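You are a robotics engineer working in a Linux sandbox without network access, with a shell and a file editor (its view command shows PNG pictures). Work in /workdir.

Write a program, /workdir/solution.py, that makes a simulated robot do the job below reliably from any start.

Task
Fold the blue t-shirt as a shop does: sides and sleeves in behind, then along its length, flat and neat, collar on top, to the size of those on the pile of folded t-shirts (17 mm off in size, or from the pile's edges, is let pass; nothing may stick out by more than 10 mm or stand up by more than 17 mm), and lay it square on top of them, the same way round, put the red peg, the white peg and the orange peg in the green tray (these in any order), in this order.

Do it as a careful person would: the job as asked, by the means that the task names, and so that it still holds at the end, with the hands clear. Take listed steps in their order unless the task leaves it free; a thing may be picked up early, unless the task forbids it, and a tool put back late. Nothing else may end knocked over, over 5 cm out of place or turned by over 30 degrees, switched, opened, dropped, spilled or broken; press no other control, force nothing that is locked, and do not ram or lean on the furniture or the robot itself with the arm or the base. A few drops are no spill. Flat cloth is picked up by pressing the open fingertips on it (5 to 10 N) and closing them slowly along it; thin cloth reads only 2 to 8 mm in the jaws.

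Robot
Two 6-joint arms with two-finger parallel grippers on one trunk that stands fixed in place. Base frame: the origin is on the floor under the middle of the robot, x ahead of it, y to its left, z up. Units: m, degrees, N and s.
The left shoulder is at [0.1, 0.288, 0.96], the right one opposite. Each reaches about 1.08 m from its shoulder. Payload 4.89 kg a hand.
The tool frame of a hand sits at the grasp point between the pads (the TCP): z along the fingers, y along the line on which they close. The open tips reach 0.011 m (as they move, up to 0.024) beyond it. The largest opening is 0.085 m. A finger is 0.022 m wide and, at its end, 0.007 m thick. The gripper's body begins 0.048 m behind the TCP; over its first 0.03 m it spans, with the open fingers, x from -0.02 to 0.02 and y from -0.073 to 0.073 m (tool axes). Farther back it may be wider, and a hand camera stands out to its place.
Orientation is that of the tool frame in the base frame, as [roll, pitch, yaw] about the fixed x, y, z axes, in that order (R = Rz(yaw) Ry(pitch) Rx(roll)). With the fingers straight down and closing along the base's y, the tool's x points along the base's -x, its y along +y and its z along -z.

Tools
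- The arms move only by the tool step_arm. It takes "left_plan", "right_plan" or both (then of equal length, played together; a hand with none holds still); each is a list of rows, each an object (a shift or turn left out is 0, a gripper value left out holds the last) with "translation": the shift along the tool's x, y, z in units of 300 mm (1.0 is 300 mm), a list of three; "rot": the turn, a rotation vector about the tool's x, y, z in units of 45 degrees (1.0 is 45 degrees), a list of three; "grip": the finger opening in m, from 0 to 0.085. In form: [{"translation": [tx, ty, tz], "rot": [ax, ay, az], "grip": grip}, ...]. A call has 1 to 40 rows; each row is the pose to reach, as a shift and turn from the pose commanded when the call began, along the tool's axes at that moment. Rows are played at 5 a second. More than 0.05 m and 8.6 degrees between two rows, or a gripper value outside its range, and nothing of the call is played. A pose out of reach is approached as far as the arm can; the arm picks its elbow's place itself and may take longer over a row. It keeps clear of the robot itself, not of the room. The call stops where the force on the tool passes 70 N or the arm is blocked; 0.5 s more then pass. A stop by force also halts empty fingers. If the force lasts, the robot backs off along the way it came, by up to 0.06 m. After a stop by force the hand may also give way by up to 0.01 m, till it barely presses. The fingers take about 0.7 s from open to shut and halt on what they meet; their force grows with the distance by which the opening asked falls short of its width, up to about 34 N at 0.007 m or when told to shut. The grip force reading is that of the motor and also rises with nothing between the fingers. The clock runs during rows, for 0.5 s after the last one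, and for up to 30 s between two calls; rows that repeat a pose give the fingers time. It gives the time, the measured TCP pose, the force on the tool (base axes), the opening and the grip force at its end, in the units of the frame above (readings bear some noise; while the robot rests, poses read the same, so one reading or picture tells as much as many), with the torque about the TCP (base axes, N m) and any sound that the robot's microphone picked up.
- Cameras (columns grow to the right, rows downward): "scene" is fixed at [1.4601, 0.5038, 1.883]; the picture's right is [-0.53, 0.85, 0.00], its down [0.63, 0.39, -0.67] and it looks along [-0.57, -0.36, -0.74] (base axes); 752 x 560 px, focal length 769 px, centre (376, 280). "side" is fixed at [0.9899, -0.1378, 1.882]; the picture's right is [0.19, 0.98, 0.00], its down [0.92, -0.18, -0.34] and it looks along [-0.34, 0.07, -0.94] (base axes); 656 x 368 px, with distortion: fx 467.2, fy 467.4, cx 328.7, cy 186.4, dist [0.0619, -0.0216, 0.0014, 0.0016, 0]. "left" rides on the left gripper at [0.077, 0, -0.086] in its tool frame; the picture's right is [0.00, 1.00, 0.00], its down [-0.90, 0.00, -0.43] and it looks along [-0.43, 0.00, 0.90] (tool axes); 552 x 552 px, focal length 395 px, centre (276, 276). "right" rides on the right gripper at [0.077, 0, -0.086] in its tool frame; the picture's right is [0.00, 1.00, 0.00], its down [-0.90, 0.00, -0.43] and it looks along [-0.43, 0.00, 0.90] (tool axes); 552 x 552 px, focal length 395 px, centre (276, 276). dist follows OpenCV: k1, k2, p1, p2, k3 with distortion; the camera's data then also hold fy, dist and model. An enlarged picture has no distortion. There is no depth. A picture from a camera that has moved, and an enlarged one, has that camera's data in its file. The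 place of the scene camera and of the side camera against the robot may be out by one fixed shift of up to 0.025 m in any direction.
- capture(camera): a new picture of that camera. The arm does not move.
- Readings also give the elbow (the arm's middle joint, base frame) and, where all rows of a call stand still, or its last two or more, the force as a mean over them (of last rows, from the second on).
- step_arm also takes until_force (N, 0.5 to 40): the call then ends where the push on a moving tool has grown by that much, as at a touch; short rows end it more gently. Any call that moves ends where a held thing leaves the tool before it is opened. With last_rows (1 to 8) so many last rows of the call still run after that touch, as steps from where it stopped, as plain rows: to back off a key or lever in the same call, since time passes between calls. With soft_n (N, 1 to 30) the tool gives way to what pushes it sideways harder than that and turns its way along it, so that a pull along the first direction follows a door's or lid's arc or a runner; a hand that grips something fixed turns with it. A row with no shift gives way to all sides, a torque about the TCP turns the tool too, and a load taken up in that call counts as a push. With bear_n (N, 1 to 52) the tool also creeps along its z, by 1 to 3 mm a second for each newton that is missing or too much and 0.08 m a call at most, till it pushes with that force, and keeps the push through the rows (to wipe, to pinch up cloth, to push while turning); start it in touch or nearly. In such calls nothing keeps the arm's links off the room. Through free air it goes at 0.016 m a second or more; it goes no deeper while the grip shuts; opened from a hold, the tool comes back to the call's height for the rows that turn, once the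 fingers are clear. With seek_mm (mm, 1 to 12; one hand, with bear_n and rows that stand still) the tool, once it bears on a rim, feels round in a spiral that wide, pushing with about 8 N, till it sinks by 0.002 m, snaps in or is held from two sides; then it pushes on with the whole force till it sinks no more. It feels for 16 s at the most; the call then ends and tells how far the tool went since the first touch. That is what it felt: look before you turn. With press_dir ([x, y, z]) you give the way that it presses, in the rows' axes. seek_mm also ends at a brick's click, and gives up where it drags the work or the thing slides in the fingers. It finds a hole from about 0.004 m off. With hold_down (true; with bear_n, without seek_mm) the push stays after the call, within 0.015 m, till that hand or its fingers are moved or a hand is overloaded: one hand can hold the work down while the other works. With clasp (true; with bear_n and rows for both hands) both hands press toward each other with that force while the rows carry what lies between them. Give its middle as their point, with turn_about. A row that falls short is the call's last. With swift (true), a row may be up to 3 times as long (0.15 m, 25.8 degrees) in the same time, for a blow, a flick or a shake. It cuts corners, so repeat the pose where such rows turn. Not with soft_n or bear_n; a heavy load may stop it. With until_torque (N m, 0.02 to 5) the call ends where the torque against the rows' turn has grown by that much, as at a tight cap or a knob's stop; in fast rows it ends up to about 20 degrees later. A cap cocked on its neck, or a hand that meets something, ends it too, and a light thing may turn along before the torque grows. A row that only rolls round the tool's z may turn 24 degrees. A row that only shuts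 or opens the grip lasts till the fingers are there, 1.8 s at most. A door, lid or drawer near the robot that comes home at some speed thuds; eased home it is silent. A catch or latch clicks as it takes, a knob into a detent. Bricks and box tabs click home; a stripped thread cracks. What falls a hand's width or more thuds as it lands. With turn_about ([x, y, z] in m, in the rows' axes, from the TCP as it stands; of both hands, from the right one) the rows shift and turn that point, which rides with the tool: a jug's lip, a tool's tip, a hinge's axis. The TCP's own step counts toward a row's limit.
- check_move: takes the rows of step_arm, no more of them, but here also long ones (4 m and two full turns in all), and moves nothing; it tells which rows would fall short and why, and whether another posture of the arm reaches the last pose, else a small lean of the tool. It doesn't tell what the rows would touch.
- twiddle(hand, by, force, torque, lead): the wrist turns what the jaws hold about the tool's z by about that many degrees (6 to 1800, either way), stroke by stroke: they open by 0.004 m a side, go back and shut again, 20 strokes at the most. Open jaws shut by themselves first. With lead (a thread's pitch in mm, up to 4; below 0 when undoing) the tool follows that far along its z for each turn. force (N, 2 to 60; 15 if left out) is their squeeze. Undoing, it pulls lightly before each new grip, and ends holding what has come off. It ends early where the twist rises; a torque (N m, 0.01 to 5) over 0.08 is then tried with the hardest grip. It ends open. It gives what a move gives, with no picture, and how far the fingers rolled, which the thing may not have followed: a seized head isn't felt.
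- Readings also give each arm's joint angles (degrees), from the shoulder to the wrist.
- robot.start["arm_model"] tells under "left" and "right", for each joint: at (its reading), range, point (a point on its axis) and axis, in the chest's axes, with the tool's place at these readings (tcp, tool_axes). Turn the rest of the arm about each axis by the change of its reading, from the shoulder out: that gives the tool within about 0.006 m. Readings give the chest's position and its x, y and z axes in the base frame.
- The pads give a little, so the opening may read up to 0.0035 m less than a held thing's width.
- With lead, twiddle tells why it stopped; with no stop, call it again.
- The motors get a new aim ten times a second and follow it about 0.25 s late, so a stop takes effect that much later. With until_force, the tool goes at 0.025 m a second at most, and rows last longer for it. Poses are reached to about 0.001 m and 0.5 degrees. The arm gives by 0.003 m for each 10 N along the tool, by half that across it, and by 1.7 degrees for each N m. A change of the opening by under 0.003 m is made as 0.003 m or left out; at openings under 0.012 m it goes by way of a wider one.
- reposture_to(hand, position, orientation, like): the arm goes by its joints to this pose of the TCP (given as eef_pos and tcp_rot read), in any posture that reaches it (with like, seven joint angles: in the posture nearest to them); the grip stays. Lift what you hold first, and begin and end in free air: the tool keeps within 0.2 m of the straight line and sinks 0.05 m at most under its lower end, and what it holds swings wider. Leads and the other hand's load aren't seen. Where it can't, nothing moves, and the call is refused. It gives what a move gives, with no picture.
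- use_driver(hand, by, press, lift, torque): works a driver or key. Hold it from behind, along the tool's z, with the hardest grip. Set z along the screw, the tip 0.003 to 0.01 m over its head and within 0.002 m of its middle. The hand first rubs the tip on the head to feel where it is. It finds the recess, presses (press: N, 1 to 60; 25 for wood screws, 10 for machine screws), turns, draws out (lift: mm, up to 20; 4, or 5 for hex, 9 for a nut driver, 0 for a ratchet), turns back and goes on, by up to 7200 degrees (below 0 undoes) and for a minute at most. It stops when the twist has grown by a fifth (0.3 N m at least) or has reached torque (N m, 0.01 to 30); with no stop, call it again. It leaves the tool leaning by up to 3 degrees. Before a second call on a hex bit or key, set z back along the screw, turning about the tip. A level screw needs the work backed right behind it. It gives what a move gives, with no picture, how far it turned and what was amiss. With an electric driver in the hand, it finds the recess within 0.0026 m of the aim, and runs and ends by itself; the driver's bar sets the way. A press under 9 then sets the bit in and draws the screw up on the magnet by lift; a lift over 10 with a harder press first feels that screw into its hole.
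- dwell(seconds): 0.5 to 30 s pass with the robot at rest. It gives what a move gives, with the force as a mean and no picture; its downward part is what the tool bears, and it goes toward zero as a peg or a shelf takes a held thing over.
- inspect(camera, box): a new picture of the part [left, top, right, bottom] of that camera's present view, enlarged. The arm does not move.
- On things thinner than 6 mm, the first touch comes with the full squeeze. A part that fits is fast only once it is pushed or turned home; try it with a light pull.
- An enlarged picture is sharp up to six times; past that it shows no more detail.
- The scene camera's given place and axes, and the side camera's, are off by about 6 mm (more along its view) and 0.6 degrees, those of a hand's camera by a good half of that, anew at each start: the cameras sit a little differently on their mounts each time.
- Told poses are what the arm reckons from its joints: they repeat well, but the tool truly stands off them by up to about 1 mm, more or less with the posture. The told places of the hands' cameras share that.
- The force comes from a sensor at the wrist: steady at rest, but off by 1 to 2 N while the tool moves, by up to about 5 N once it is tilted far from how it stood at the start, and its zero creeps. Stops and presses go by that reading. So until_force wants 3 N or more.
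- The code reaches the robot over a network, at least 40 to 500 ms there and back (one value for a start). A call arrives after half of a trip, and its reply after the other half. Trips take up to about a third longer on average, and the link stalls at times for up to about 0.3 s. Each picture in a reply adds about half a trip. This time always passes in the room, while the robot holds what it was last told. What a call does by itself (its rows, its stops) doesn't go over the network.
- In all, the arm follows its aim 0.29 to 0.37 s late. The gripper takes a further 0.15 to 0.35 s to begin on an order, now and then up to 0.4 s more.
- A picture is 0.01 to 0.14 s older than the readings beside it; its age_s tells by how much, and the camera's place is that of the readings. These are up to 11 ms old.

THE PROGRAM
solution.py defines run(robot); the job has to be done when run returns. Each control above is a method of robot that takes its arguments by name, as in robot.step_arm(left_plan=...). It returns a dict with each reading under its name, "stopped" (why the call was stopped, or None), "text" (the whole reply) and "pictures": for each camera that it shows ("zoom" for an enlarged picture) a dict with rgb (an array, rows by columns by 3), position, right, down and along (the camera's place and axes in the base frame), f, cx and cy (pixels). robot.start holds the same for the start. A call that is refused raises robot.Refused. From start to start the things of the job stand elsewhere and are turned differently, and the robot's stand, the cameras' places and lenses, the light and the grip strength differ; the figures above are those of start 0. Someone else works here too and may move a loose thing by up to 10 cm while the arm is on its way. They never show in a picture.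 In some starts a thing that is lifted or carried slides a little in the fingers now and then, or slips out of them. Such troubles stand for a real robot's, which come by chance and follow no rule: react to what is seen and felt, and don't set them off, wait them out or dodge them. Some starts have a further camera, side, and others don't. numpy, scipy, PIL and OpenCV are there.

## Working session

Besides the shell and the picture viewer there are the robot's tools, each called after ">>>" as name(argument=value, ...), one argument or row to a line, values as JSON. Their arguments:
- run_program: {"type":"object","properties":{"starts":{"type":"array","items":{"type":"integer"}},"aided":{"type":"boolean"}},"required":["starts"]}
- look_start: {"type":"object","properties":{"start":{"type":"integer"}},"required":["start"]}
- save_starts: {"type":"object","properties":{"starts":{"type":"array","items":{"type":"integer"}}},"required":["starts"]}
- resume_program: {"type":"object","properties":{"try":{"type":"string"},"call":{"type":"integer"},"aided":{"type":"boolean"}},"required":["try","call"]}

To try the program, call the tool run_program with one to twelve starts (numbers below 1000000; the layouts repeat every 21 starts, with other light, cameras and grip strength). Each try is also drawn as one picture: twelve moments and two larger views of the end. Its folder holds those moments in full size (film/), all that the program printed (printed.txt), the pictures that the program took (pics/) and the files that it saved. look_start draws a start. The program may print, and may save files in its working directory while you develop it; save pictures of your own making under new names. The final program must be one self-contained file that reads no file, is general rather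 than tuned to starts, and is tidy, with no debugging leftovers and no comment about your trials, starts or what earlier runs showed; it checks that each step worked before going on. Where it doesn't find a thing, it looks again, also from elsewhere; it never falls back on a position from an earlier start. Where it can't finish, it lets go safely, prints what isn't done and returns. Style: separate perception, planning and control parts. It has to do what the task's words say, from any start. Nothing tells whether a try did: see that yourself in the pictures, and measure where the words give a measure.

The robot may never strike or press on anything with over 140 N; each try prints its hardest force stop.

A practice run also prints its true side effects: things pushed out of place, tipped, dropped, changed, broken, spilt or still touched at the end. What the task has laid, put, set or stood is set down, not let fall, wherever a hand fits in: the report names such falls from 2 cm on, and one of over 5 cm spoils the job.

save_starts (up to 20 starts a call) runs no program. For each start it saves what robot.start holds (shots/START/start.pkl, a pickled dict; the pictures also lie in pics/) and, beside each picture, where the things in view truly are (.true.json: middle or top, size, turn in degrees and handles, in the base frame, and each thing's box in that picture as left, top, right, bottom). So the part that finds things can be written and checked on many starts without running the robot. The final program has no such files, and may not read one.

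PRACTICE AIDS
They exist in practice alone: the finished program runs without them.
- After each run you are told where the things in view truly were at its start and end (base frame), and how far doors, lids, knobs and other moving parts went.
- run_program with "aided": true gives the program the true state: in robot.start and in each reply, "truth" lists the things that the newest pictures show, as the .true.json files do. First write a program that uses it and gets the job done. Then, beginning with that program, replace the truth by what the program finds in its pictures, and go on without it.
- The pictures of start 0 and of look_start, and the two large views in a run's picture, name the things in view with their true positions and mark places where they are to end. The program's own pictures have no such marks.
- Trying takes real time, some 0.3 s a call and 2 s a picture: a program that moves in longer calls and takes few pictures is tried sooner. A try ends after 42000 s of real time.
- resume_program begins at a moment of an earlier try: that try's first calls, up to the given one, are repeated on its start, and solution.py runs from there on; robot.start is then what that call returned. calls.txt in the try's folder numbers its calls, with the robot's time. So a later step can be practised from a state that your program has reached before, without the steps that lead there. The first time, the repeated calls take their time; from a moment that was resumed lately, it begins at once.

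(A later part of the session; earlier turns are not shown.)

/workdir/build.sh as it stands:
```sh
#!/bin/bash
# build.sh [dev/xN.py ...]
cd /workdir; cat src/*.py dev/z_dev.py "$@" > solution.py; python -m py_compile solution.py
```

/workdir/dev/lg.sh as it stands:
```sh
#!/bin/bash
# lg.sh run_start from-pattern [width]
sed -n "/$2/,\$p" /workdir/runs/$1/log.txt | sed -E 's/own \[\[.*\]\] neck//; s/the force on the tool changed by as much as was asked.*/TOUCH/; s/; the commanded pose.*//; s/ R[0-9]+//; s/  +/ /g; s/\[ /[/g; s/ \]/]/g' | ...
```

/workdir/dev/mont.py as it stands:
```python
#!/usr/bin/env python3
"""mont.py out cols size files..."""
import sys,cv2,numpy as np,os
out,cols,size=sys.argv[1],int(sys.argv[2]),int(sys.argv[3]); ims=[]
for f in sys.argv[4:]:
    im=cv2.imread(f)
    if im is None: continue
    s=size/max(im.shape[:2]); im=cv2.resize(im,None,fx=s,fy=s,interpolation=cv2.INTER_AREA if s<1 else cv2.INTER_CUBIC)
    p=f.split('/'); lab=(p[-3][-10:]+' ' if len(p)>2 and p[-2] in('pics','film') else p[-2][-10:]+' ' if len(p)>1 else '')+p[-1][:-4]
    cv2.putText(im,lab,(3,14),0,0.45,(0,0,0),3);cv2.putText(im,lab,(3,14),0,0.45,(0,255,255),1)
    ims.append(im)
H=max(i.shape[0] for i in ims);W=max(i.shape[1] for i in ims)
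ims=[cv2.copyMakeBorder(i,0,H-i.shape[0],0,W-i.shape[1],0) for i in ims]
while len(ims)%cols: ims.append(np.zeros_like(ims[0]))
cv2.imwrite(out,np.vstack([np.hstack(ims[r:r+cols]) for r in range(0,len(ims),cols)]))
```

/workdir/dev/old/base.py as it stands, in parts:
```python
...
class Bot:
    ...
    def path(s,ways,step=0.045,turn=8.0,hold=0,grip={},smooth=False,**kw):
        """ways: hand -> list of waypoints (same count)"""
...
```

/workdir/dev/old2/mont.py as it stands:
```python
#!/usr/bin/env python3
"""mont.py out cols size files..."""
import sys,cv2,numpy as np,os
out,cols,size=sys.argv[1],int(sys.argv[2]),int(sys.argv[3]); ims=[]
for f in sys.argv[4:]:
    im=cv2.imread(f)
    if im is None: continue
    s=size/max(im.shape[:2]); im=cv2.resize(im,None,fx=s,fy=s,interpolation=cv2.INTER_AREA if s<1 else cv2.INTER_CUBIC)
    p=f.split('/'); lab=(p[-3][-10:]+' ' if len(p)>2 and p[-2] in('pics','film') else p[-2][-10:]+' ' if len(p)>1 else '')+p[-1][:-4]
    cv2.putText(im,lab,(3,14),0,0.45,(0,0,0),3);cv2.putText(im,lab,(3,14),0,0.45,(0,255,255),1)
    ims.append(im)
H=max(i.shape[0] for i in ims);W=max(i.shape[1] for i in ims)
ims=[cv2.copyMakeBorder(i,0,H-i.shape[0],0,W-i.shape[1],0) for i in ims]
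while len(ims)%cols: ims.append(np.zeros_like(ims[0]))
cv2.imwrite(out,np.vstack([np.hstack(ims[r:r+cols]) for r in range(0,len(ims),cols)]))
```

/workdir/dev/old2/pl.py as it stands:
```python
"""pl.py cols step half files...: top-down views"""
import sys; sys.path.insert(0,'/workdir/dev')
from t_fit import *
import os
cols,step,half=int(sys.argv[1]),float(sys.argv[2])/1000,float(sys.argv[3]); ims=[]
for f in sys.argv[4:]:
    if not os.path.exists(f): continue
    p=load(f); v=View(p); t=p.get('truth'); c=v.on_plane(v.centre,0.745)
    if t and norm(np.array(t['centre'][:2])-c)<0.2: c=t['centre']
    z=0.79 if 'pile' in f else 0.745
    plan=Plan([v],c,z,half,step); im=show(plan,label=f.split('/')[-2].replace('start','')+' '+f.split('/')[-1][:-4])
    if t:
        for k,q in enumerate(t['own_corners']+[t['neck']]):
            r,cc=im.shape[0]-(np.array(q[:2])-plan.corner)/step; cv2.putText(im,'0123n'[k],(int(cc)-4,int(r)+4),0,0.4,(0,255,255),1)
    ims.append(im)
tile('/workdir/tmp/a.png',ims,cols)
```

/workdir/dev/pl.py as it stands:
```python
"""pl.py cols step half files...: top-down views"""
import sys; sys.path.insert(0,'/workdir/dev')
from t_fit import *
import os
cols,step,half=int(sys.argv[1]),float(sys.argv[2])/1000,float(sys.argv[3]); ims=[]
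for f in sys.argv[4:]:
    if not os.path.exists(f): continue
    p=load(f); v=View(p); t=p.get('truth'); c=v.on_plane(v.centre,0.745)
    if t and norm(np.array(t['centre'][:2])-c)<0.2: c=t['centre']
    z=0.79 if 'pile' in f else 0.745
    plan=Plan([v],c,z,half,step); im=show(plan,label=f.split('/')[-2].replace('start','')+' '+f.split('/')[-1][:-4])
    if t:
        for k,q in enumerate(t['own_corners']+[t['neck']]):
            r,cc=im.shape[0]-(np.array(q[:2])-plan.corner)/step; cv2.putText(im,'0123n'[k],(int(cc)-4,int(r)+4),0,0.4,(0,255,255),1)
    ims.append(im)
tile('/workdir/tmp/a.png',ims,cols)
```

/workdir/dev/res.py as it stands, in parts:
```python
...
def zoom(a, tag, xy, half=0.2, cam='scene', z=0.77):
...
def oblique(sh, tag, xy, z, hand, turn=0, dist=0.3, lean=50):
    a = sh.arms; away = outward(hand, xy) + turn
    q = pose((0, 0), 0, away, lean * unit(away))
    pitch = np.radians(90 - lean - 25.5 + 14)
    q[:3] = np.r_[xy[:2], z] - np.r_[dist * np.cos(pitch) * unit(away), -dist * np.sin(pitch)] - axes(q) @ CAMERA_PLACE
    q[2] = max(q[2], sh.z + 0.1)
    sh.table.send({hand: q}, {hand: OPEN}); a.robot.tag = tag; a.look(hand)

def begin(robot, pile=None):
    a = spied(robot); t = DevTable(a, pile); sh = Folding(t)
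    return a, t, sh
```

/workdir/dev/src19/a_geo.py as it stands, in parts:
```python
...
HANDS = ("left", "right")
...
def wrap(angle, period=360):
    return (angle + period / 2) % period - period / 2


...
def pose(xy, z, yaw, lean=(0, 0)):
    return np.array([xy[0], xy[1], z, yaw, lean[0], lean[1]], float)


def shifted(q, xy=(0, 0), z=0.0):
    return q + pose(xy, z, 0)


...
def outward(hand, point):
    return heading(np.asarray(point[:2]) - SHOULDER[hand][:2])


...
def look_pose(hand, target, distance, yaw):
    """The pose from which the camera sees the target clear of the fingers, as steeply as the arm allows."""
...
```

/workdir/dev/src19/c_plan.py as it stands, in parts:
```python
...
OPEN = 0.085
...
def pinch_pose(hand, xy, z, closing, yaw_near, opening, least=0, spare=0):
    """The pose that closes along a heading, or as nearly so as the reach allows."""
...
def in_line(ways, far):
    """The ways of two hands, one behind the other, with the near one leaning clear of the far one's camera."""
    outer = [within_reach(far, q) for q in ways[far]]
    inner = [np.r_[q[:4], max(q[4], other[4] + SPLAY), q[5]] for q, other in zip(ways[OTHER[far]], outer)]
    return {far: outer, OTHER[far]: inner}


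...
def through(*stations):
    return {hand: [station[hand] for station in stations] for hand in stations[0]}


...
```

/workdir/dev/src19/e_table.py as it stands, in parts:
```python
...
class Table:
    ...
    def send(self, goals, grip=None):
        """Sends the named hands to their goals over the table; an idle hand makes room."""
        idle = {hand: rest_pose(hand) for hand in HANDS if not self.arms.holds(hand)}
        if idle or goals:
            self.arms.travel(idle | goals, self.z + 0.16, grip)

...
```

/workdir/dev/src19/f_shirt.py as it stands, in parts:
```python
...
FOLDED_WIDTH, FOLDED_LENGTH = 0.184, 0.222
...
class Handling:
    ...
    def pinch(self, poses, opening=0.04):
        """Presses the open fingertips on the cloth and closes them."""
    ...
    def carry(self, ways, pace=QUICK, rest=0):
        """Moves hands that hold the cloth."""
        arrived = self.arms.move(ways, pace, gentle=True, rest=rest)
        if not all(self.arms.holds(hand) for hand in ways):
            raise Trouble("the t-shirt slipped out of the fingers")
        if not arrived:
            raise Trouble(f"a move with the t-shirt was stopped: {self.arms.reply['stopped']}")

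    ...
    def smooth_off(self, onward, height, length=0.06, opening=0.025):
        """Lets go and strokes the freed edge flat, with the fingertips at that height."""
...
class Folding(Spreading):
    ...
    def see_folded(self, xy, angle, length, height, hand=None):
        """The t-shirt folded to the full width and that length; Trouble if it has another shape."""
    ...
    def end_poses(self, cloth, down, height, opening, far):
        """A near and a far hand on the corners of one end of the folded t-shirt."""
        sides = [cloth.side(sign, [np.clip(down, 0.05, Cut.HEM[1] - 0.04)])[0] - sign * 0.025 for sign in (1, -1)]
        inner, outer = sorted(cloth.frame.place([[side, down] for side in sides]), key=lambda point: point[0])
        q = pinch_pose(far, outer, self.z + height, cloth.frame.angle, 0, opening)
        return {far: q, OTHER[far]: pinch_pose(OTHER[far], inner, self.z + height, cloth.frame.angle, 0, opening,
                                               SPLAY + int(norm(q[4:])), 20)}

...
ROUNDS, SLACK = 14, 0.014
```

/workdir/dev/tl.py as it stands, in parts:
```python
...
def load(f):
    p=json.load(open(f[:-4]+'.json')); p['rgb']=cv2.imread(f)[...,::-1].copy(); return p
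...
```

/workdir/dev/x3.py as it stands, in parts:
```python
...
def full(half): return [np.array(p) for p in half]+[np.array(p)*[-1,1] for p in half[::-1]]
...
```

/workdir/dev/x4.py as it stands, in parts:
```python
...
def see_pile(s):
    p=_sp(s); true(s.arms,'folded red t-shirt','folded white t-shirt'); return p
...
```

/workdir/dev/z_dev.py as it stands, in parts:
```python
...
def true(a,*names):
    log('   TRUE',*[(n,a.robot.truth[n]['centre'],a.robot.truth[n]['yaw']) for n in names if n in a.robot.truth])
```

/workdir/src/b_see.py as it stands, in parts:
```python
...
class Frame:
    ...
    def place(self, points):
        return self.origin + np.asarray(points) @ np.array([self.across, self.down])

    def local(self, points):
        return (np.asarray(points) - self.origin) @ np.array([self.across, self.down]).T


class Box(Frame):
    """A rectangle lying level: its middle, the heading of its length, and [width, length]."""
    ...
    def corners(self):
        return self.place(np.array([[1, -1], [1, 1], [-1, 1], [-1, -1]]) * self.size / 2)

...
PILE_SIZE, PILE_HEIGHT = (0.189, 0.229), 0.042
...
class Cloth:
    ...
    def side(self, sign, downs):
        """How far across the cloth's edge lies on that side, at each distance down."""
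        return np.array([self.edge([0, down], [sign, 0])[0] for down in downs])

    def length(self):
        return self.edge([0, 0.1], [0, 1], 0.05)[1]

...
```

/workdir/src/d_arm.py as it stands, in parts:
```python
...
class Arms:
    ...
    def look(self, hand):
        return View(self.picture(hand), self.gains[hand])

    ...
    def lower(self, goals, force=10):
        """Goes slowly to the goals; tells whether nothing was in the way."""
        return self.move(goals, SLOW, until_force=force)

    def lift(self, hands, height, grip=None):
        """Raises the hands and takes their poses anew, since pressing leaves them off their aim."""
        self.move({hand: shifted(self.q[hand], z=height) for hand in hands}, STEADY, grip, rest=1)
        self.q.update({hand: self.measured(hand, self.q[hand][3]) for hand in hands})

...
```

View /workdir/tmp/m.png

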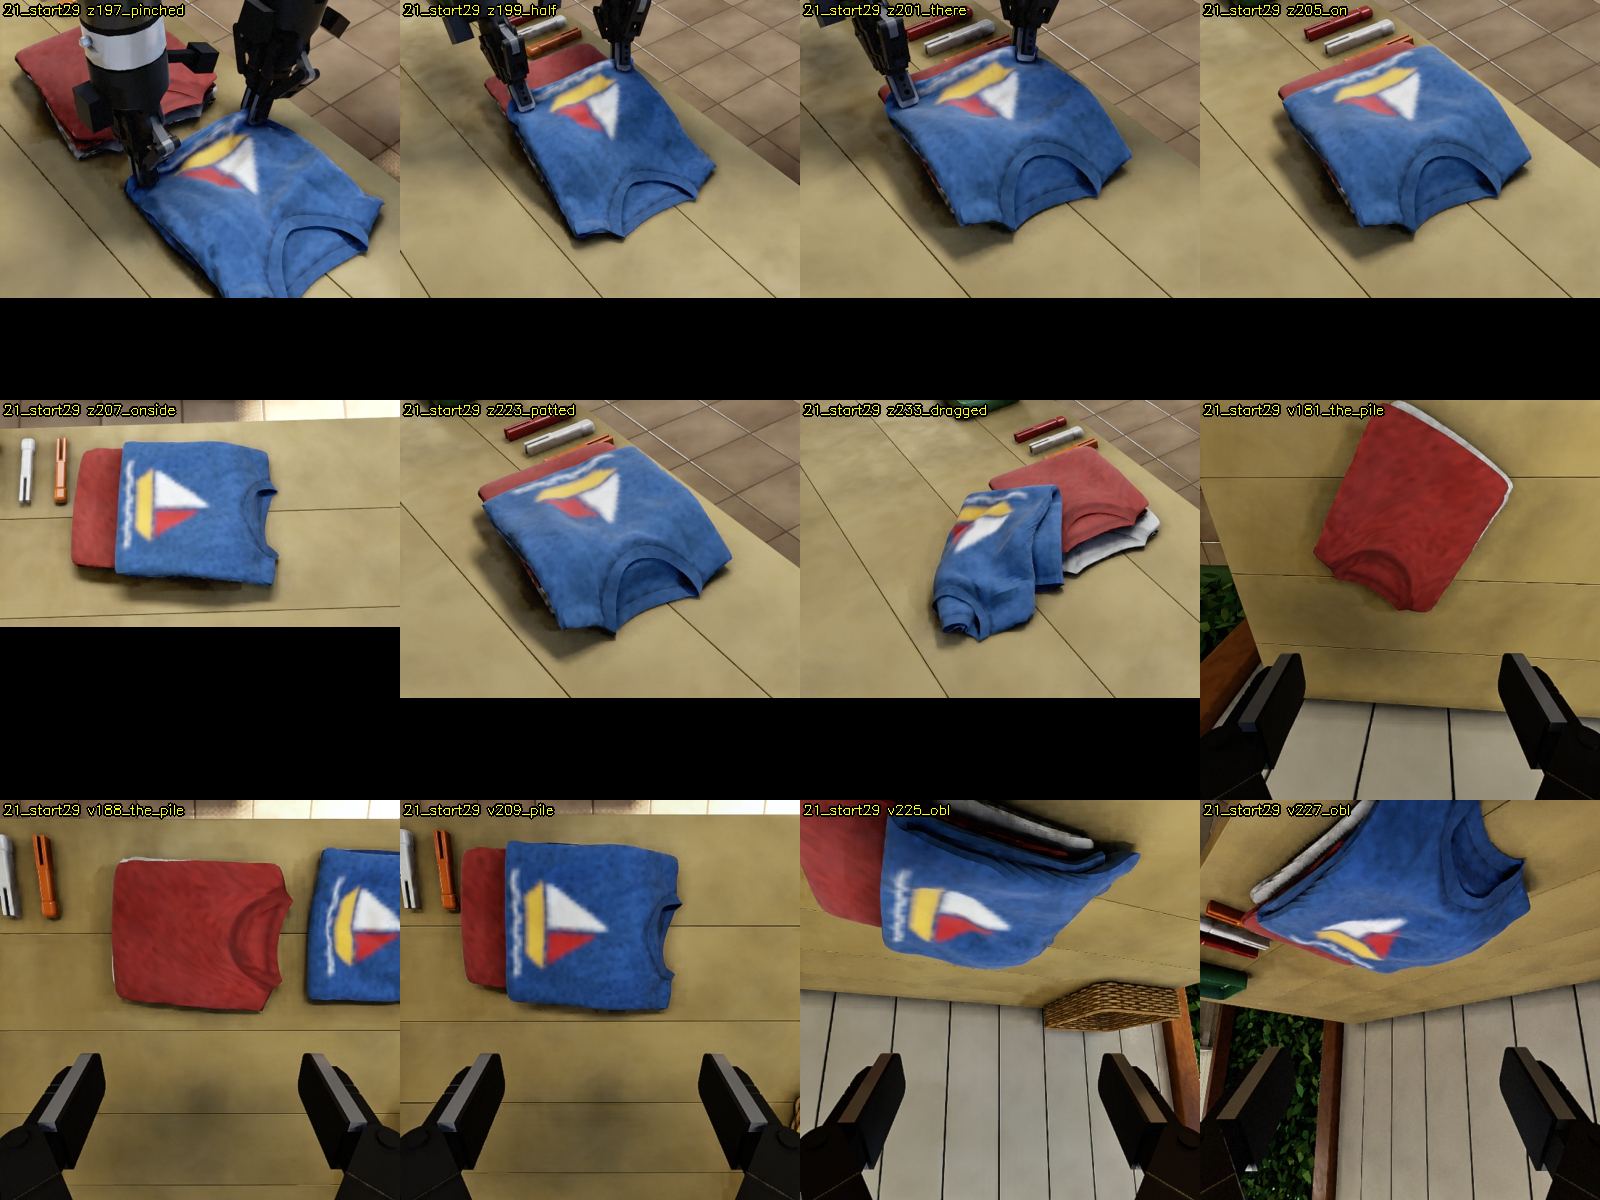

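```bash
cd /workdir; R=021_start29; ls runs/$R/film runs/$R/pics; python dev/mont.py tmp/m.png 3 600 runs/$R/z197*.png runs/$R/z199*.png runs/$R/z201*.png; python - <<'E'
import cv2
im=cv2.imread('/workdir/tmp/m.png'); cv2.imwrite('/workdir/tmp/m.png',im[:450])
E
```

```text
runs/021_start29/film:
00_337s.png
01_358s.png
02_358s.png
03_378s.png
04_399s.png
05_407s.png
06_407s.png
07_429s.png
08_452s.png
09_476s.png
10_476s.png
11_477s.png

runs/021_start29/pics:
220_right.json
220_right.png
228_right.json
228_right.png
230_left.json
230_left.png
237_scene.json
237_scene.png
238_zoom.json
238_zoom.png
240_zoom.json
240_zoom.png
242_zoom.json
242_zoom.png
246_zoom.json
246_zoom.png
247_side.json
247_side.png
248_zoom.json
248_zoom.png
250_right.json
250_right.png
266_zoom.json
266_zoom.png
268_right.json
268_right.png
270_left.json
270_left.png
277_zoom.json
277_zoom.png
```

View /workdir/tmp/m.png

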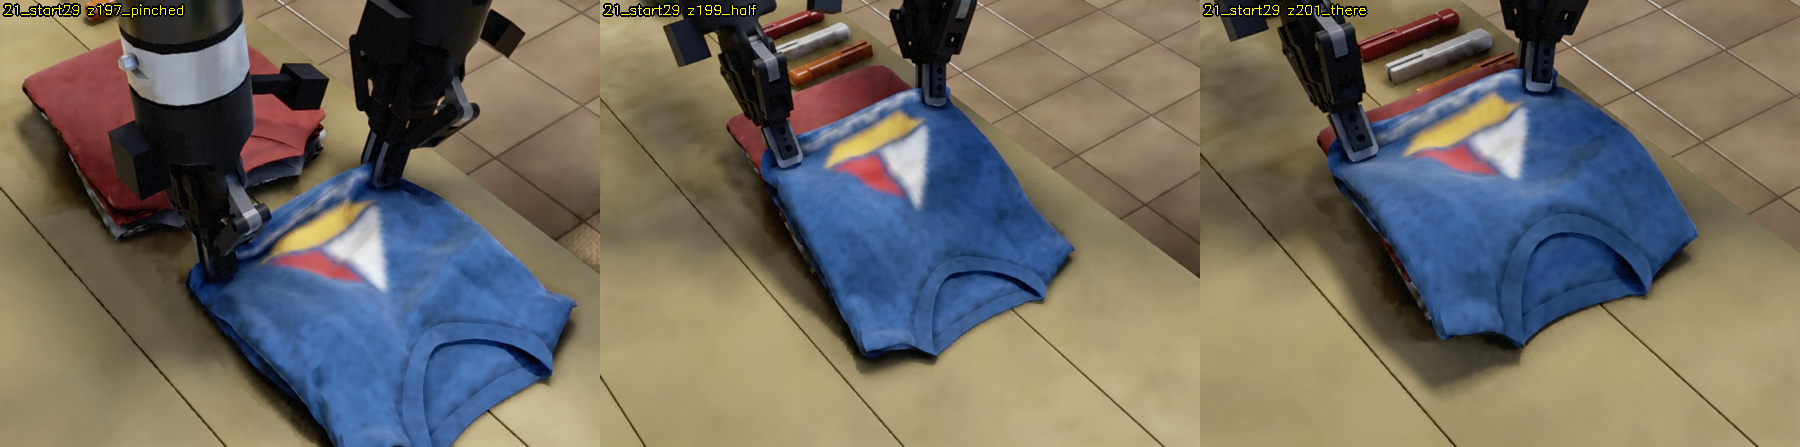

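```bash
cd /workdir; python - <<'E'
import sys; sys.path.insert(0,'dev')
from tl import *
import json,cv2
ims=[]
for n in (238,240,242,246):
    p=json.load(open(f'runs/021_start29/pics/{n}_zoom.json')); im=cv2.imread(f'runs/021_start29/pics/{n}_zoom.png')
    if n==238: print(p.keys())
    pile=Box([0.726,-0.19],266.1,[0.178,0.226])
    for d,c in ((0,(0,255,255)),(0.03,(0,255,0))):
        pts=np.c_[pile.corners()+d*pile.down,np.full(4,0.782)]
        loc=(pts-p['position'])@np.array([p['right'],p['down'],p['along']]).T
        uv=np.array([p['cx'],p['cy']])+p['f']*loc[:,:2]/loc[:,2:]
        cv2.polylines(im,[uv.astype(np.int32)],True,c,1)
    ims.append(cv2.resize(im,(480,360)))
cv2.imwrite('tmp/m.png',np.hstack(ims))
E
```

```text
dict_keys(['position', 'right', 'down', 'along', 'f', 'cx', 'cy', 'age_s'])
```

View /workdir/tmp/m.png

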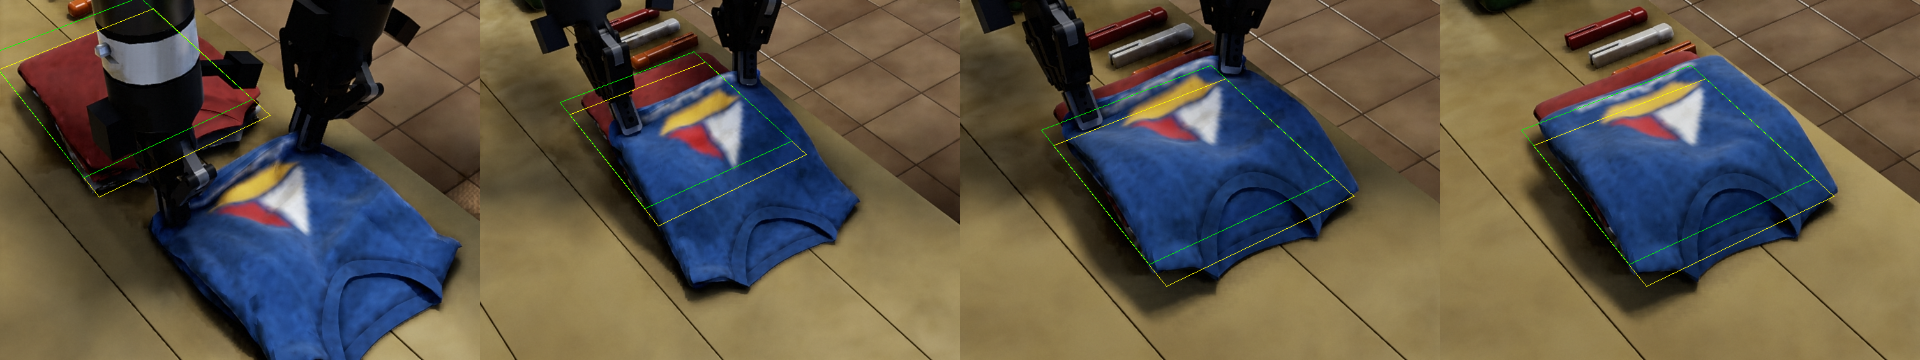

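```bash
cd /workdir; ls runs/019_start*/v*strip.png runs/018_start*/v*strip.png; python dev/pl.py 4 1 0.22 $(for s in 25 28 29 31 39; do ls runs/019_start$s/v*strip.png | tail -1; done) $(for s in 28 29 31; do ls runs/019_start$s/v*_one.png | tail -1; done); for s in 25 28 29 31 39; do grep -E 'strip|folded|cuff' runs/019_start$s/log.txt | sed -E 's/own \[\[.*\]\] neck//' | head -3; done
```

```text
runs/019_start25/v144_strip.png
runs/019_start28/v141_strip.png
runs/019_start29/v164_strip.png
runs/019_start31/v123_strip.png
runs/019_start39/v123_strip.png
   TRUE ('folded red t-shirt', [0.955, -0.068, 0.771], -73.0) ('folded white t-shirt', [0.953, -0.061, 0.75], -76.0)
   TRUE ('folded red t-shirt', [0.955, -0.25, 0.771], -73.0) ('folded white t-shirt', [0.953, -0.241, 0.75], -76.0)
   cuff [0.216 0.128]
   cuff [0.216 0.125]
#141 PIC right strip  [0.736, -0.287, 0.742] top 0.769
   folded 0.423 [0.197 0.193 0.19  0.19  0.186] [0.1   0.096 0.094 0.094 0.094]
   cuff [0.211 0.13 ]
#164 PIC right strip  [0.695, -0.287, 0.742] top 0.774
   folded 0.421 [0.192 0.187 0.187 0.185 0.183] [0.097 0.093 0.093 0.092 0.092]
   TRUE ('folded red t-shirt', [0.925, -0.288, 0.771], -103.0) ('folded white t-shirt', [0.924, -0.287, 0.75], -106.0)
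   TRUE ('folded red t-shirt', [0.925, -0.308, 0.771], -101.0) ('folded white t-shirt', [0.923, -0.309, 0.75], -103.0)
   cuff [0.218 0.116]
   cuff [0.21  0.126]
#123 PIC left strip  [0.674, 0.29, 0.742] top 0.782
   folded 0.42 [0.181 0.18  0.181 0.18  0.179] [0.089 0.09  0.092 0.092 0.087]ls: cannot access 'runs/018_start*/v*strip.png': No such file or directory
```

View /workdir/tmp/a.png

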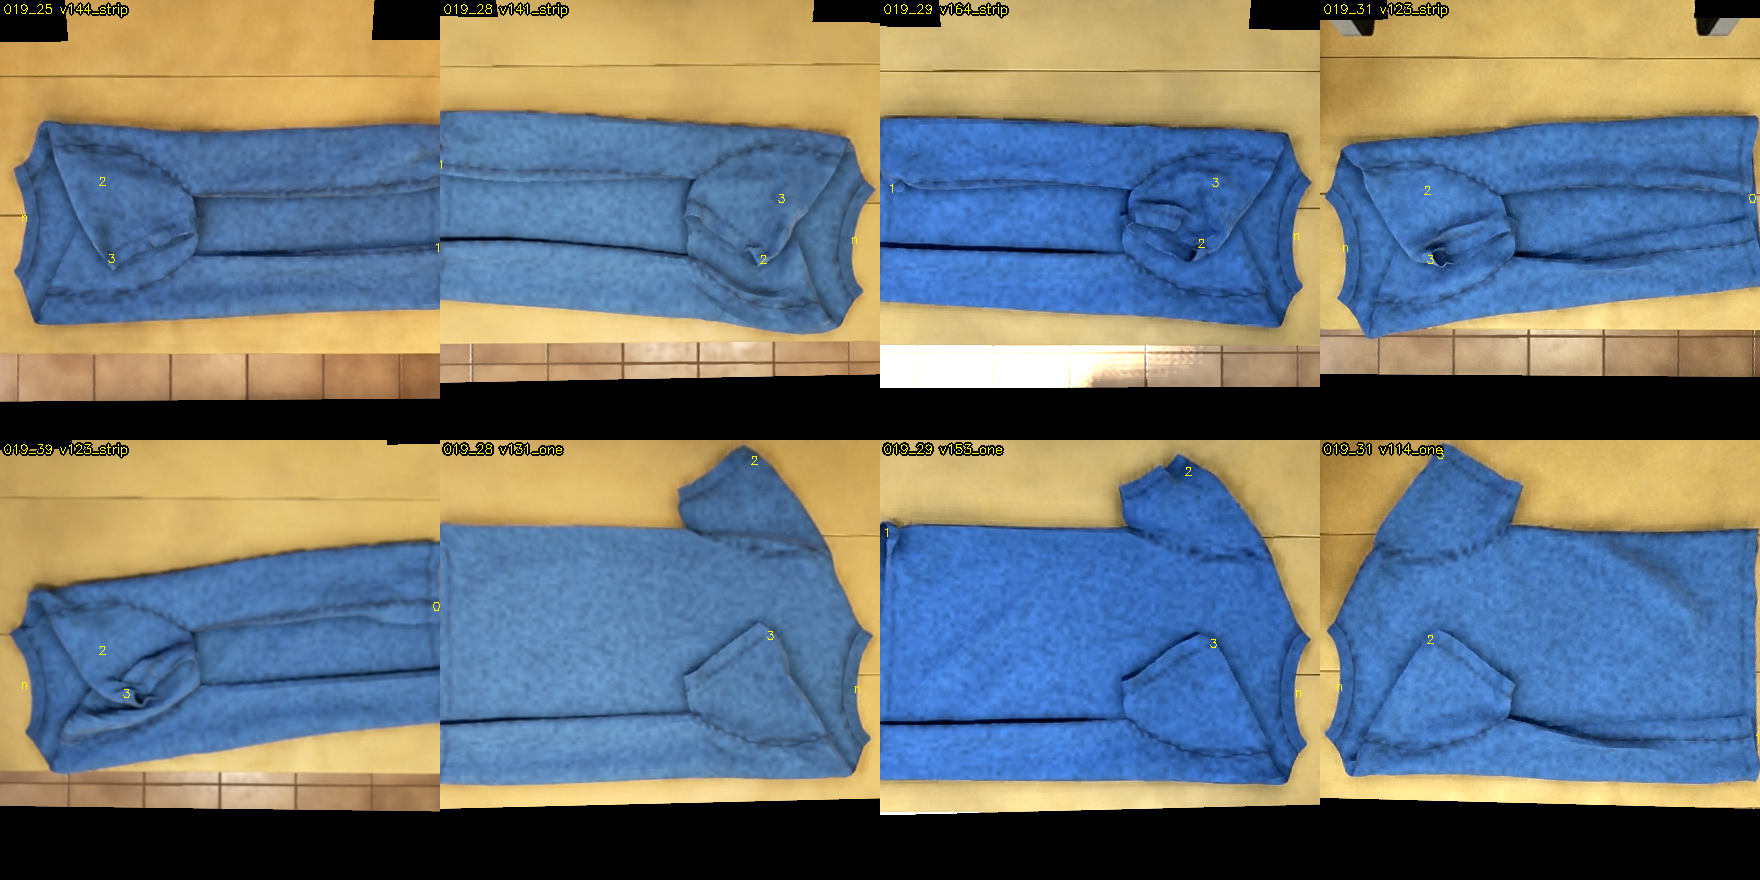

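```bash
cd /workdir; for s in 25 28 29 31 39 32; do echo == $s; grep -E 'found pile|push|NOT DONE' runs/019_start$s/log.txt | tail -12 | cut -c1-120; done; python - <<'E'
import json,glob,numpy as np
rows={}
for f in sorted(glob.glob('runs/01[45]_start*/all.json')):
    d=json.load(open(f)); 
    if isinstance(d,dict): d=list(d.values())
    t={x['name']:x for x in d}
    tr=t.get('green tray') or t.get('peg dish'); p=t['folded red t-shirt']; b=t['wicker basket']
    c=tr.get('centre') or tr.get('top')
    print(f.split('/')[1],c[:2],'pile rel',np.round(np.array(p['centre'][:2])-c[:2],3),(p['yaw']+270)%360,'basket rel',np.round(np.array(b['centre'][:2])-c[:2],3),b['yaw'])
E
```

```text
== 25
   found pile [ 0.954 -0.068] 197.3
   found pile [ 0.954 -0.067] 197.3
   found pile [ 0.955 -0.249] 197.3
   found pile [ 0.955 -0.249] 197.5
   found pile [0.718 0.026] 268.1
NOT DONE folding the t-shirt onto the pile the t-shirt is not folded to size
   found pile [0.718 0.025] 267.8
   push left [ 0.954 -0.067] 207.80544244142152
   found pile [ 0.949 -0.068] 207.4
== 28
   found pile [ 0.955 -0.603] 185.8
   found pile [ 0.955 -0.603] 185.9
   found pile [ 0.767 -0.202] 267.5
   found pile [ 0.777 -0.196] 271.6
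   push right [ 0.953 -0.603] 181.6185195624053
   found pile [ 0.953 -0.601] 179.5
== 29
   found pile [ 0.919 -0.685] 151.0
   found pile [ 0.919 -0.686] 151.0
   found pile [ 0.718 -0.195] 266.9
NOT DONE folding the t-shirt onto the pile the t-shirt does not lie square on the pile
   found pile [ 0.717 -0.19 ] 266.2
   push right [ 0.919 -0.625] 186.16405053200538
   found pile [ 0.91  -0.627] 187.2
   push right [ 0.909 -0.694] 167.17192598243707
   found pile [ 0.909 -0.693] 167.5
== 31
   push right [ 0.892 -0.263] 175.2655052430988
   found pile [ 0.89  -0.271] 176.1
   push right [ 0.89  -0.284] 176.0820348823578
   found pile [ 0.885 -0.286] 173.1
   push right [ 0.887 -0.271] 173.07254372691455
   found pile [ 0.885 -0.28 ] 174.0
   push right [ 0.887 -0.265] 174.03517945272006
   found pile [ 0.885 -0.273] 175.3
   push right [ 0.886 -0.258] 175.26278160252858
   found pile [ 0.884 -0.268] 176.4
   push right [ 0.883 -0.283] 176.42453516756663
NOT DONE putting the pile back the pile could not be pushed back
== 39
   found pile [ 0.922 -0.424] 206.9
   found pile [ 0.922 -0.424] 207.7
   found pile [ 0.726 -0.169] 267.1
   found pile [ 0.716 -0.167] 267.3
NOT DONE folding the t-shirt onto the pile the t-shirt does not lie as expected
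   found pile [ 0.709 -0.168] 264.3
   push right [ 0.92  -0.425] 194.2959489169586
   found pile [ 0.904 -0.426] 197.4
== 32
   push right [ 1.045 -0.242] 221.53588820838536
   found pile [ 1.042 -0.239] 224.0
   push right [ 1.062 -0.222] 214.02462778103353
   found pile [ 1.06  -0.222] 217.3
   push right [ 1.072 -0.212] 217.3245275702028
   found pile [ 1.067 -0.21 ] 218.5
   push right [ 1.079 -0.201] 218.5012223095174
   found pile [ 1.075 -0.201] 221.5
   push right [ 1.086 -0.191] 221.47895354147616
   found pile [ 1.082 -0.19 ] 224.0
   push right [ 1.093 -0.18 ] 224.01627880552095
NOT DONE putting the pile back the pile could not be pushed back
014_start0 [0.73, -0.54] pile rel [0.295 0.112] 163.0 basket rel [0.225 0.824] -7.0
014_start1 [0.68, -0.74] pile rel [0.256 0.118] 196.0 basket rel [0.233 0.82 ] 17.0
014_start2 [0.73, -0.44] pile rel [ 0.238 -0.033] 164.0 basket rel [0.227 0.813] -17.0
014_start3 [0.73, -0.44] pile rel [0.255 0.031] 210.0 basket rel [0.239 0.806] -7.0
014_start4 [0.68, -0.19] pile rel [0.275 0.122] 197.0 basket rel [0.226 0.776] -3.0
014_start5 [0.68, -0.69] pile rel [0.251 0.087] 167.0 basket rel [0.193 0.751] -1.0
014_start6 [0.68, -0.69] pile rel [ 0.327 -0.002] 159.0 basket rel [0.23  0.804] 13.0
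014_start7 [0.73, -0.64] pile rel [0.222 0.038] 185.0 basket rel [0.224 0.786] 11.0
014_start8 [0.68, -0.69] pile rel [0.236 0.004] 151.0 basket rel [0.225 0.814] -5.0
014_start9 [0.68, -0.49] pile rel [0.244 0.076] 159.0 basket rel [0.225 0.782] -7.0
015_start10 [0.68, -0.39] pile rel [0.245 0.102] 167.0 basket rel [0.225 0.834] 2.0
015_start11 [0.73, -0.24] pile rel [0.24 0.05] 208.0 basket rel [0.22  0.771] -8.0
015_start12 [0.68, -0.74] pile rel [0.208 0.124] 181.0 basket rel [0.217 0.79 ] -2.0
015_start13 [0.68, -0.79] pile rel [0.216 0.028] 187.0 basket rel [0.222 0.809] -4.0
015_start14 [0.68, -0.74] pile rel [ 0.281 -0.018] 185.0 basket rel [0.231 0.823] 0.0
015_start15 [0.68, -0.69] pile rel [ 0.229 -0.009] 164.0 basket rel [0.217 0.777] -4.0
015_start16 [0.68, -0.79] pile rel [0.229 0.056] 213.0 basket rel [0.219 0.782] 14.0
015_start17 [0.68, -0.49] pile rel [ 0.321 -0.042] 177.0 basket rel [0.219 0.827] 9.0
015_start18 [0.68, -0.39] pile rel [ 0.237 -0.04 ] 205.0 basket rel [0.197 0.815] -9.0
015_start19 [0.68, -0.79] pile rel [0.256 0.091] 153.0 basket rel [0.225 0.834] 5.0
```

```bash
cd /workdir; sed -n '186,197p' runs/021_start29/calls.txt | tr '\n' ';'
cat >> dev/res.py <<'E'

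def stereo(sh, tag, xy, z, hand='right'):
    a = sh.arms
    q = look_pose(hand, [*xy, z], 0.3, 0)
    for dy in (-0.05, 0.05):
        sh.table.send({hand: shifted(q, [0, dy])}, {hand: OPEN}); a.robot.tag = tag; a.look(hand)

def pat(sh, hand, p, closing, z, force=8, opening=0.04):
    a, t = sh.arms, sh.table
    q = pinch_pose(hand, p, z, closing, outward(hand, p), opening)
    t.send({hand: shifted(q, z=0.05)}, {hand: opening})
    a.lower({hand: shifted(q, z=-0.01)}, force); a.lift([hand], 0.05)
E
cat > dev/x6.py <<'E'

def pull_onto(self, cloth, pile, hold=0.012, opening=0.05, lean=30):
    frame, end, far = cloth.frame, cloth.length(), "right"
    middle = np.mean([cloth.side(sign, np.linspace(0.05, end - 0.03, 4)) for sign in (1, -1)])
    poses = self.end_poses(cloth, end - hold, 0.002, opening, far)
    self.pinch(poses, opening)
    turn = wrap(pile.angle - frame.angle)
    def over(down, z, tilt):
        return {hand: pose(pile.place([frame.local(q[:2])[0] - middle, down]), self.z + PILE_HEIGHT + z, q[3] + turn, q[4:] - tilt * pile.down) for hand, q in poses.items()}
    lifted = {hand: shifted(self.arms.q[hand], z=0.08) for hand in HANDS}
    self.carry(in_line(through(lifted, over(-0.125, 0.15, 0), over(-0.07, 0.18, 5)), far), (0.03, 6))
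    zoom(self.arms, 'hang', pile.place([0, -0.08]), 0.24, z=0.85)
    self.carry(in_line(through(over(0.015, 0.095, 15), over(0.06, 0.05, 25), over(0.113 - hold - 0.003, 0.022, lean)), far), (0.03, 6))
    zoom(self.arms, 'there', pile.origin)
    self.smooth_off(pile.down, PILE_HEIGHT + 0.02, 0.04)

def run(robot):
    global SLACK
    a, t, sh = begin(robot, Box([0.726, -0.19], 266.1, PILE_SIZE)); a.robot.n = 189; SLACK = 0.1
    a.robot.tag = 'packet'
    cloth = sh.see_folded(np.array([0.72, 0.06]), 268, FOLDED_LENGTH, 0.016)
    pull_onto(sh, cloth, t.pile)
    t.topped = True; t.send({}); zoom(a, 'on', t.pile.origin); zoom(a, 'onside', t.pile.origin, cam='side')
    a.robot.tag = 'pile'
    cloth = sh.see_folded(t.pile.origin, 270, FOLDED_LENGTH, PILE_HEIGHT + 0.012)
    stereo(sh, 'st', t.pile.origin, 0.8)
    oblique(sh, 'obl', t.pile.origin, 0.8, 'right'); oblique(sh, 'obl', t.pile.origin, 0.8, 'left')
    t.see_pile(); true(a, 'folded red t-shirt', 'folded white t-shirt')
E
./build.sh dev/res.py dev/x6.py
cat > dev/last.sh <<'E'
#!/bin/bash
# last.sh cols size [globs]: log (short) and montage of the newest run
cd /workdir; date; R=$(ls runs | tail -1); C=$1; S=$2; shift; shift
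dev/lg.sh $R '#' 400 | grep -vE '^(left|right)_' | sed -E "s/'own_corners'.*'neck'/neck/; s/'//g; s/ F\[[^]]*\]//g" | grep -vE '^#[0-9]+ t[0-9]+\+[0-9.]+ [0-9]+r $' | cut -c1-230
F=""; for g in "$@"; do F="$F $(ls runs/$R/$g 2>/dev/null)"; done
python dev/mont.py tmp/m.png $C $S $F
E
chmod +x dev/last.sh; sed -i 's/s=size\/max(im.shape\[:2\])/s=size\/im.shape[1] if im.shape[1]>im.shape[0] else 0.8*size\/im.shape[0]/' dev/mont.py
```

```text
186 390.6 s step_arm;187 392.2 s step_arm;188 392.4 s capture;189 395.9 s step_arm;190 396.1 s capture;191 399.2 s step_arm;192 402.3 s step_arm;193 403.4 s step_arm;194 404.4 s step_arm;195 406.4 s step_arm;196 406.7 s capture;197 407.0 s inspect;
```

>>> resume_program(
  try="021_start29",
  call=189,
  aided=true,
)

```text
start 29: the program crashed; ended at 470 s after 51 calls; force stops 0; side effects: tee pile was pushed out of place; picture: runs/022_start29/film.png
truly, at the start (base frame, m): blue t-shirt middle [0.904, 0.129, 0.775], its own corners (two of the hem, then the upper outer ends) [[0.95, 0.105, 0.747], [0.885, 0.116, 0.747], [0.817, 0.116, 0.747], [0.972, 0.161, 0.747]], the middle of its top edge [0.85, 0.149, 0.768], 20% lying open; red peg middle [0.651, 0.222, 0.748], turned -29.0 degrees; peg dish top [0.68, -0.69, 0.744], turned -90.0 degrees; white peg middle [0.669, 0.101, 0.748], turned -12.0 degrees; orange peg middle [0.748, -0.121, 0.748], turned -115.0 degrees; wicker basket middle [0.905, 0.124, 0.775], turned -5.0 degrees
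truly, at the end (base frame, m): blue t-shirt middle [0.727, -0.196, 0.794], its own corners (two of the hem, then the upper outer ends) [[0.679, -0.129, 0.795], [0.75, -0.161, 0.797], [0.788, -0.145, 0.797], [0.735, -0.123, 0.783]], the middle of its top edge [0.739, -0.072, 0.77], 34% lying open; red peg middle [0.652, -0.492, 0.748], turned 0.0 degrees; peg dish top [0.68, -0.69, 0.744], turned -90.0 degrees; white peg middle [0.649, -0.442, 0.748], turned -1.0 degrees; orange peg middle [0.651, -0.391, 0.748], turned -180.0 degrees
Traceback (most recent call last):
  File "solution.py", line 1743, in run
    t.see_pile(); true(a, 'folded red t-shirt', 'folded white t-shirt')
    ~~~~~~~~~~^^
  File "solution.py", line 1021, in see_pile
    self.pile = self.locate("pile", self.pile.origin, lambda *seen: find_pile(*seen, self.topped, angles),
                ~~~~~~~~~~~^^^^^^^^^^^^^^^^^^^^^^^^^^^^^^^^^^^^^^^^^^^^^^^^^^^^^^^^^^^^^^^^^^^^^^^^^^^^^^^
  File "solution.py", line 1001, in locate
    raise Trouble(f"the {name} was not found")
<run_path>.Trouble: the pile was not found
```

```bash
cd /workdir; dev/last.sh 4 440 'z*.png' 'v*_pile.png' 'v*obl.png'
```

```text
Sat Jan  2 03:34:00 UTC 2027
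#190 t398+1.9 1r | l [0.766 0.064 0.997] [0 -10 -1] w0.0851 
#191 PIC left packet [0.722, 0.184, 0.742] top 0.778
 fit [0.717 0.171] 268.7 1 0.82
 folded 0.224 [0.18 0.188 0.192 0.192 0.191] [0.09 0.095 0.097 0.096 0.096]
#192 t402+3.7 8r | l [0.641 -0.039 0.809] [-1 24 -1] w0.0503 | r [0.784 -0.043 0.804] [-2 0 0] w0.05 
#193 t405+3.1 3r | l [0.641 -0.04 0.753] [-1 24 0] w0.0503 | r [0.784 -0.043 0.749] [-2 0 0] w0.0503 
#194 t406+1.0 1r | l [0.641 -0.04 0.752] [-1 24 0] w0.0507 | r [0.784 -0.042 0.748] [-1 0 1] w0.0507 
#195 t407+1.8 1r | l [0.642 -0.039 0.754] [-2 24 -1] w0.0065 | r [0.785 -0.041 0.751] [-1 0 0] w0.0065 
#196 t412+4.7 15r | l [0.66 -0.116 0.963] [-4 24 4] w0.0061 | r [0.801 -0.124 0.963] [-4 0 5] w0.0061 
#198 ZOOM hang {centre: [0.736, -0.109, 0.868], corners: [[0.815, -0.145, 0.795], [0.842, -0.069, 0.77], [0.647, -0.036, 0.775], [0.638, -0.124, 0.939]], top_z: 0.979, neck: [0.737, -0.073, 0.746]}
#199 t416+4.3 14r | l [0.647 -0.283 0.805] [-4 28 21] w0.0055 | r [0.789 -0.293 0.804] [-4 2 30] w0.0061 
#200 ZOOM there {centre: [0.727, -0.196, 0.795], corners: [[0.808, -0.299, 0.813], [0.845, -0.097, 0.782], [0.616, -0.089, 0.769], [0.625, -0.287, 0.808]], top_z: 0.823, neck: [0.74, -0.071, 0.771]}
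#201 t418+1.9 3r | l [0.647 -0.283 0.809] [-4 28 20] w0.0249 | r [0.789 -0.293 0.807] [-4 2 30] w0.0253 
#202 t420+2.2 7r | l [0.642 -0.334 0.844] [-4 27 5] w0.0249 | r [0.785 -0.343 0.839] [-4 1 9] w0.0253 
#204 ZOOM on {centre: [0.727, -0.196, 0.794], corners: [[0.811, -0.306, 0.795], [0.845, -0.096, 0.78], [0.617, -0.089, 0.766], [0.625, -0.298, 0.798]], top_z: 0.816, neck: [0.739, -0.072, 0.77]}
#206 ZOOM onside {centre: [0.727, -0.196, 0.794], corners: [[0.811, -0.306, 0.795], [0.845, -0.096, 0.78], [0.617, -0.089, 0.766], [0.625, -0.298, 0.798]], top_z: 0.816, neck: [0.739, -0.072, 0.77]}
#207 t428+4.1 6r | r [0.78 -0.19 1.034] [0 -12 0] w0.0851 
#208 PIC right pile [0.739, -0.072, 0.77] top 0.816
 fit [0.754 -0.076] 261.1 1 0.66
 folded 0.234 [0.216 0.215 0.209 0.201 0.192] [0.093 0.094 0.096 0.094 0.093]
#209 t431+2.4 1r | r [0.779 -0.239 0.982] [0 -12 0] w0.0851 
#210 PIC right st [0.739, -0.072, 0.77] top 0.816
#211 t433+2.4 2r | r [0.78 -0.141 0.98] [0 -12 0] w0.0851 
#212 PIC right st [0.739, -0.072, 0.77] top 0.816
#213 t436+3.1 4r | r [0.6 -0.234 0.935] [19 47 16] w0.0851 
#214 PIC right obl [0.739, -0.072, 0.77] top 0.816
#215 t440+3.8 8r | l [0.627 -0.1 0.934] [-42 37 -34] w0.0851 
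#216 PIC left obl [0.739, -0.072, 0.77] top 0.816
#217 t444+3.6 8r | r [0.779 -0.192 1.027] [0 -12 0] w0.0851 
#218 PIC right the_pile
#219 t446+2.7 3r | r [0.737 -0.158 1.149] [50 -4 -8] w0.0851 
#220 PIC right the_pile
#221 t449+2.6 6r | r [0.761 -0.231 1.146] [-50 -8 9] w0.0851 
#222 PIC right the_pile
#223 t453+3.5 4r | l [0.663 0.8 1.2] [0 -9 1] w0.0851 | r [0.661 0. 1.201] [0 -5 3] w0.0851 
#224 PIC left scan
#225 PIC right scan
#226 t455+2.7 5r | l [0.662 0.398 1.201] [0 -10 0] w0.0851 | r [0.659 -0.401 1.2] [0 -10 0] w0.0851 
#227 PIC left scan
#228 PIC right scan
#229 t458+2.8 5r | l [0.66 0. 1.2] [0 -5 -3] w0.0851 | r [0.659 -0.8 1.2] [0 -9 -1] w0.0851 
#230 PIC left scan
#231 PIC right scan
#232 t463+4.9 10r | l [0.843 0.8 1.2] [0 17 11] w0.0851 | r [0.84 0. 1.201] [0 19 13] w0.0851 
#233 PIC left scan
#234 PIC right scan
#235 t466+3.1 5r | l [0.842 0.399 1.2] [0 5 0] w0.0851 | r [0.84 -0.4 1.2] [0 6 0] w0.0851 
#236 PIC left scan
#237 PIC right scan
#238 t469+2.6 5r | l [0.839 -0.003 1.2] [0 19 -13] w0.0851 | r [0.837 -0.804 1.199] [0 16 -11] w0.0851 
#239 PIC left scan
#240 PIC right scan
```

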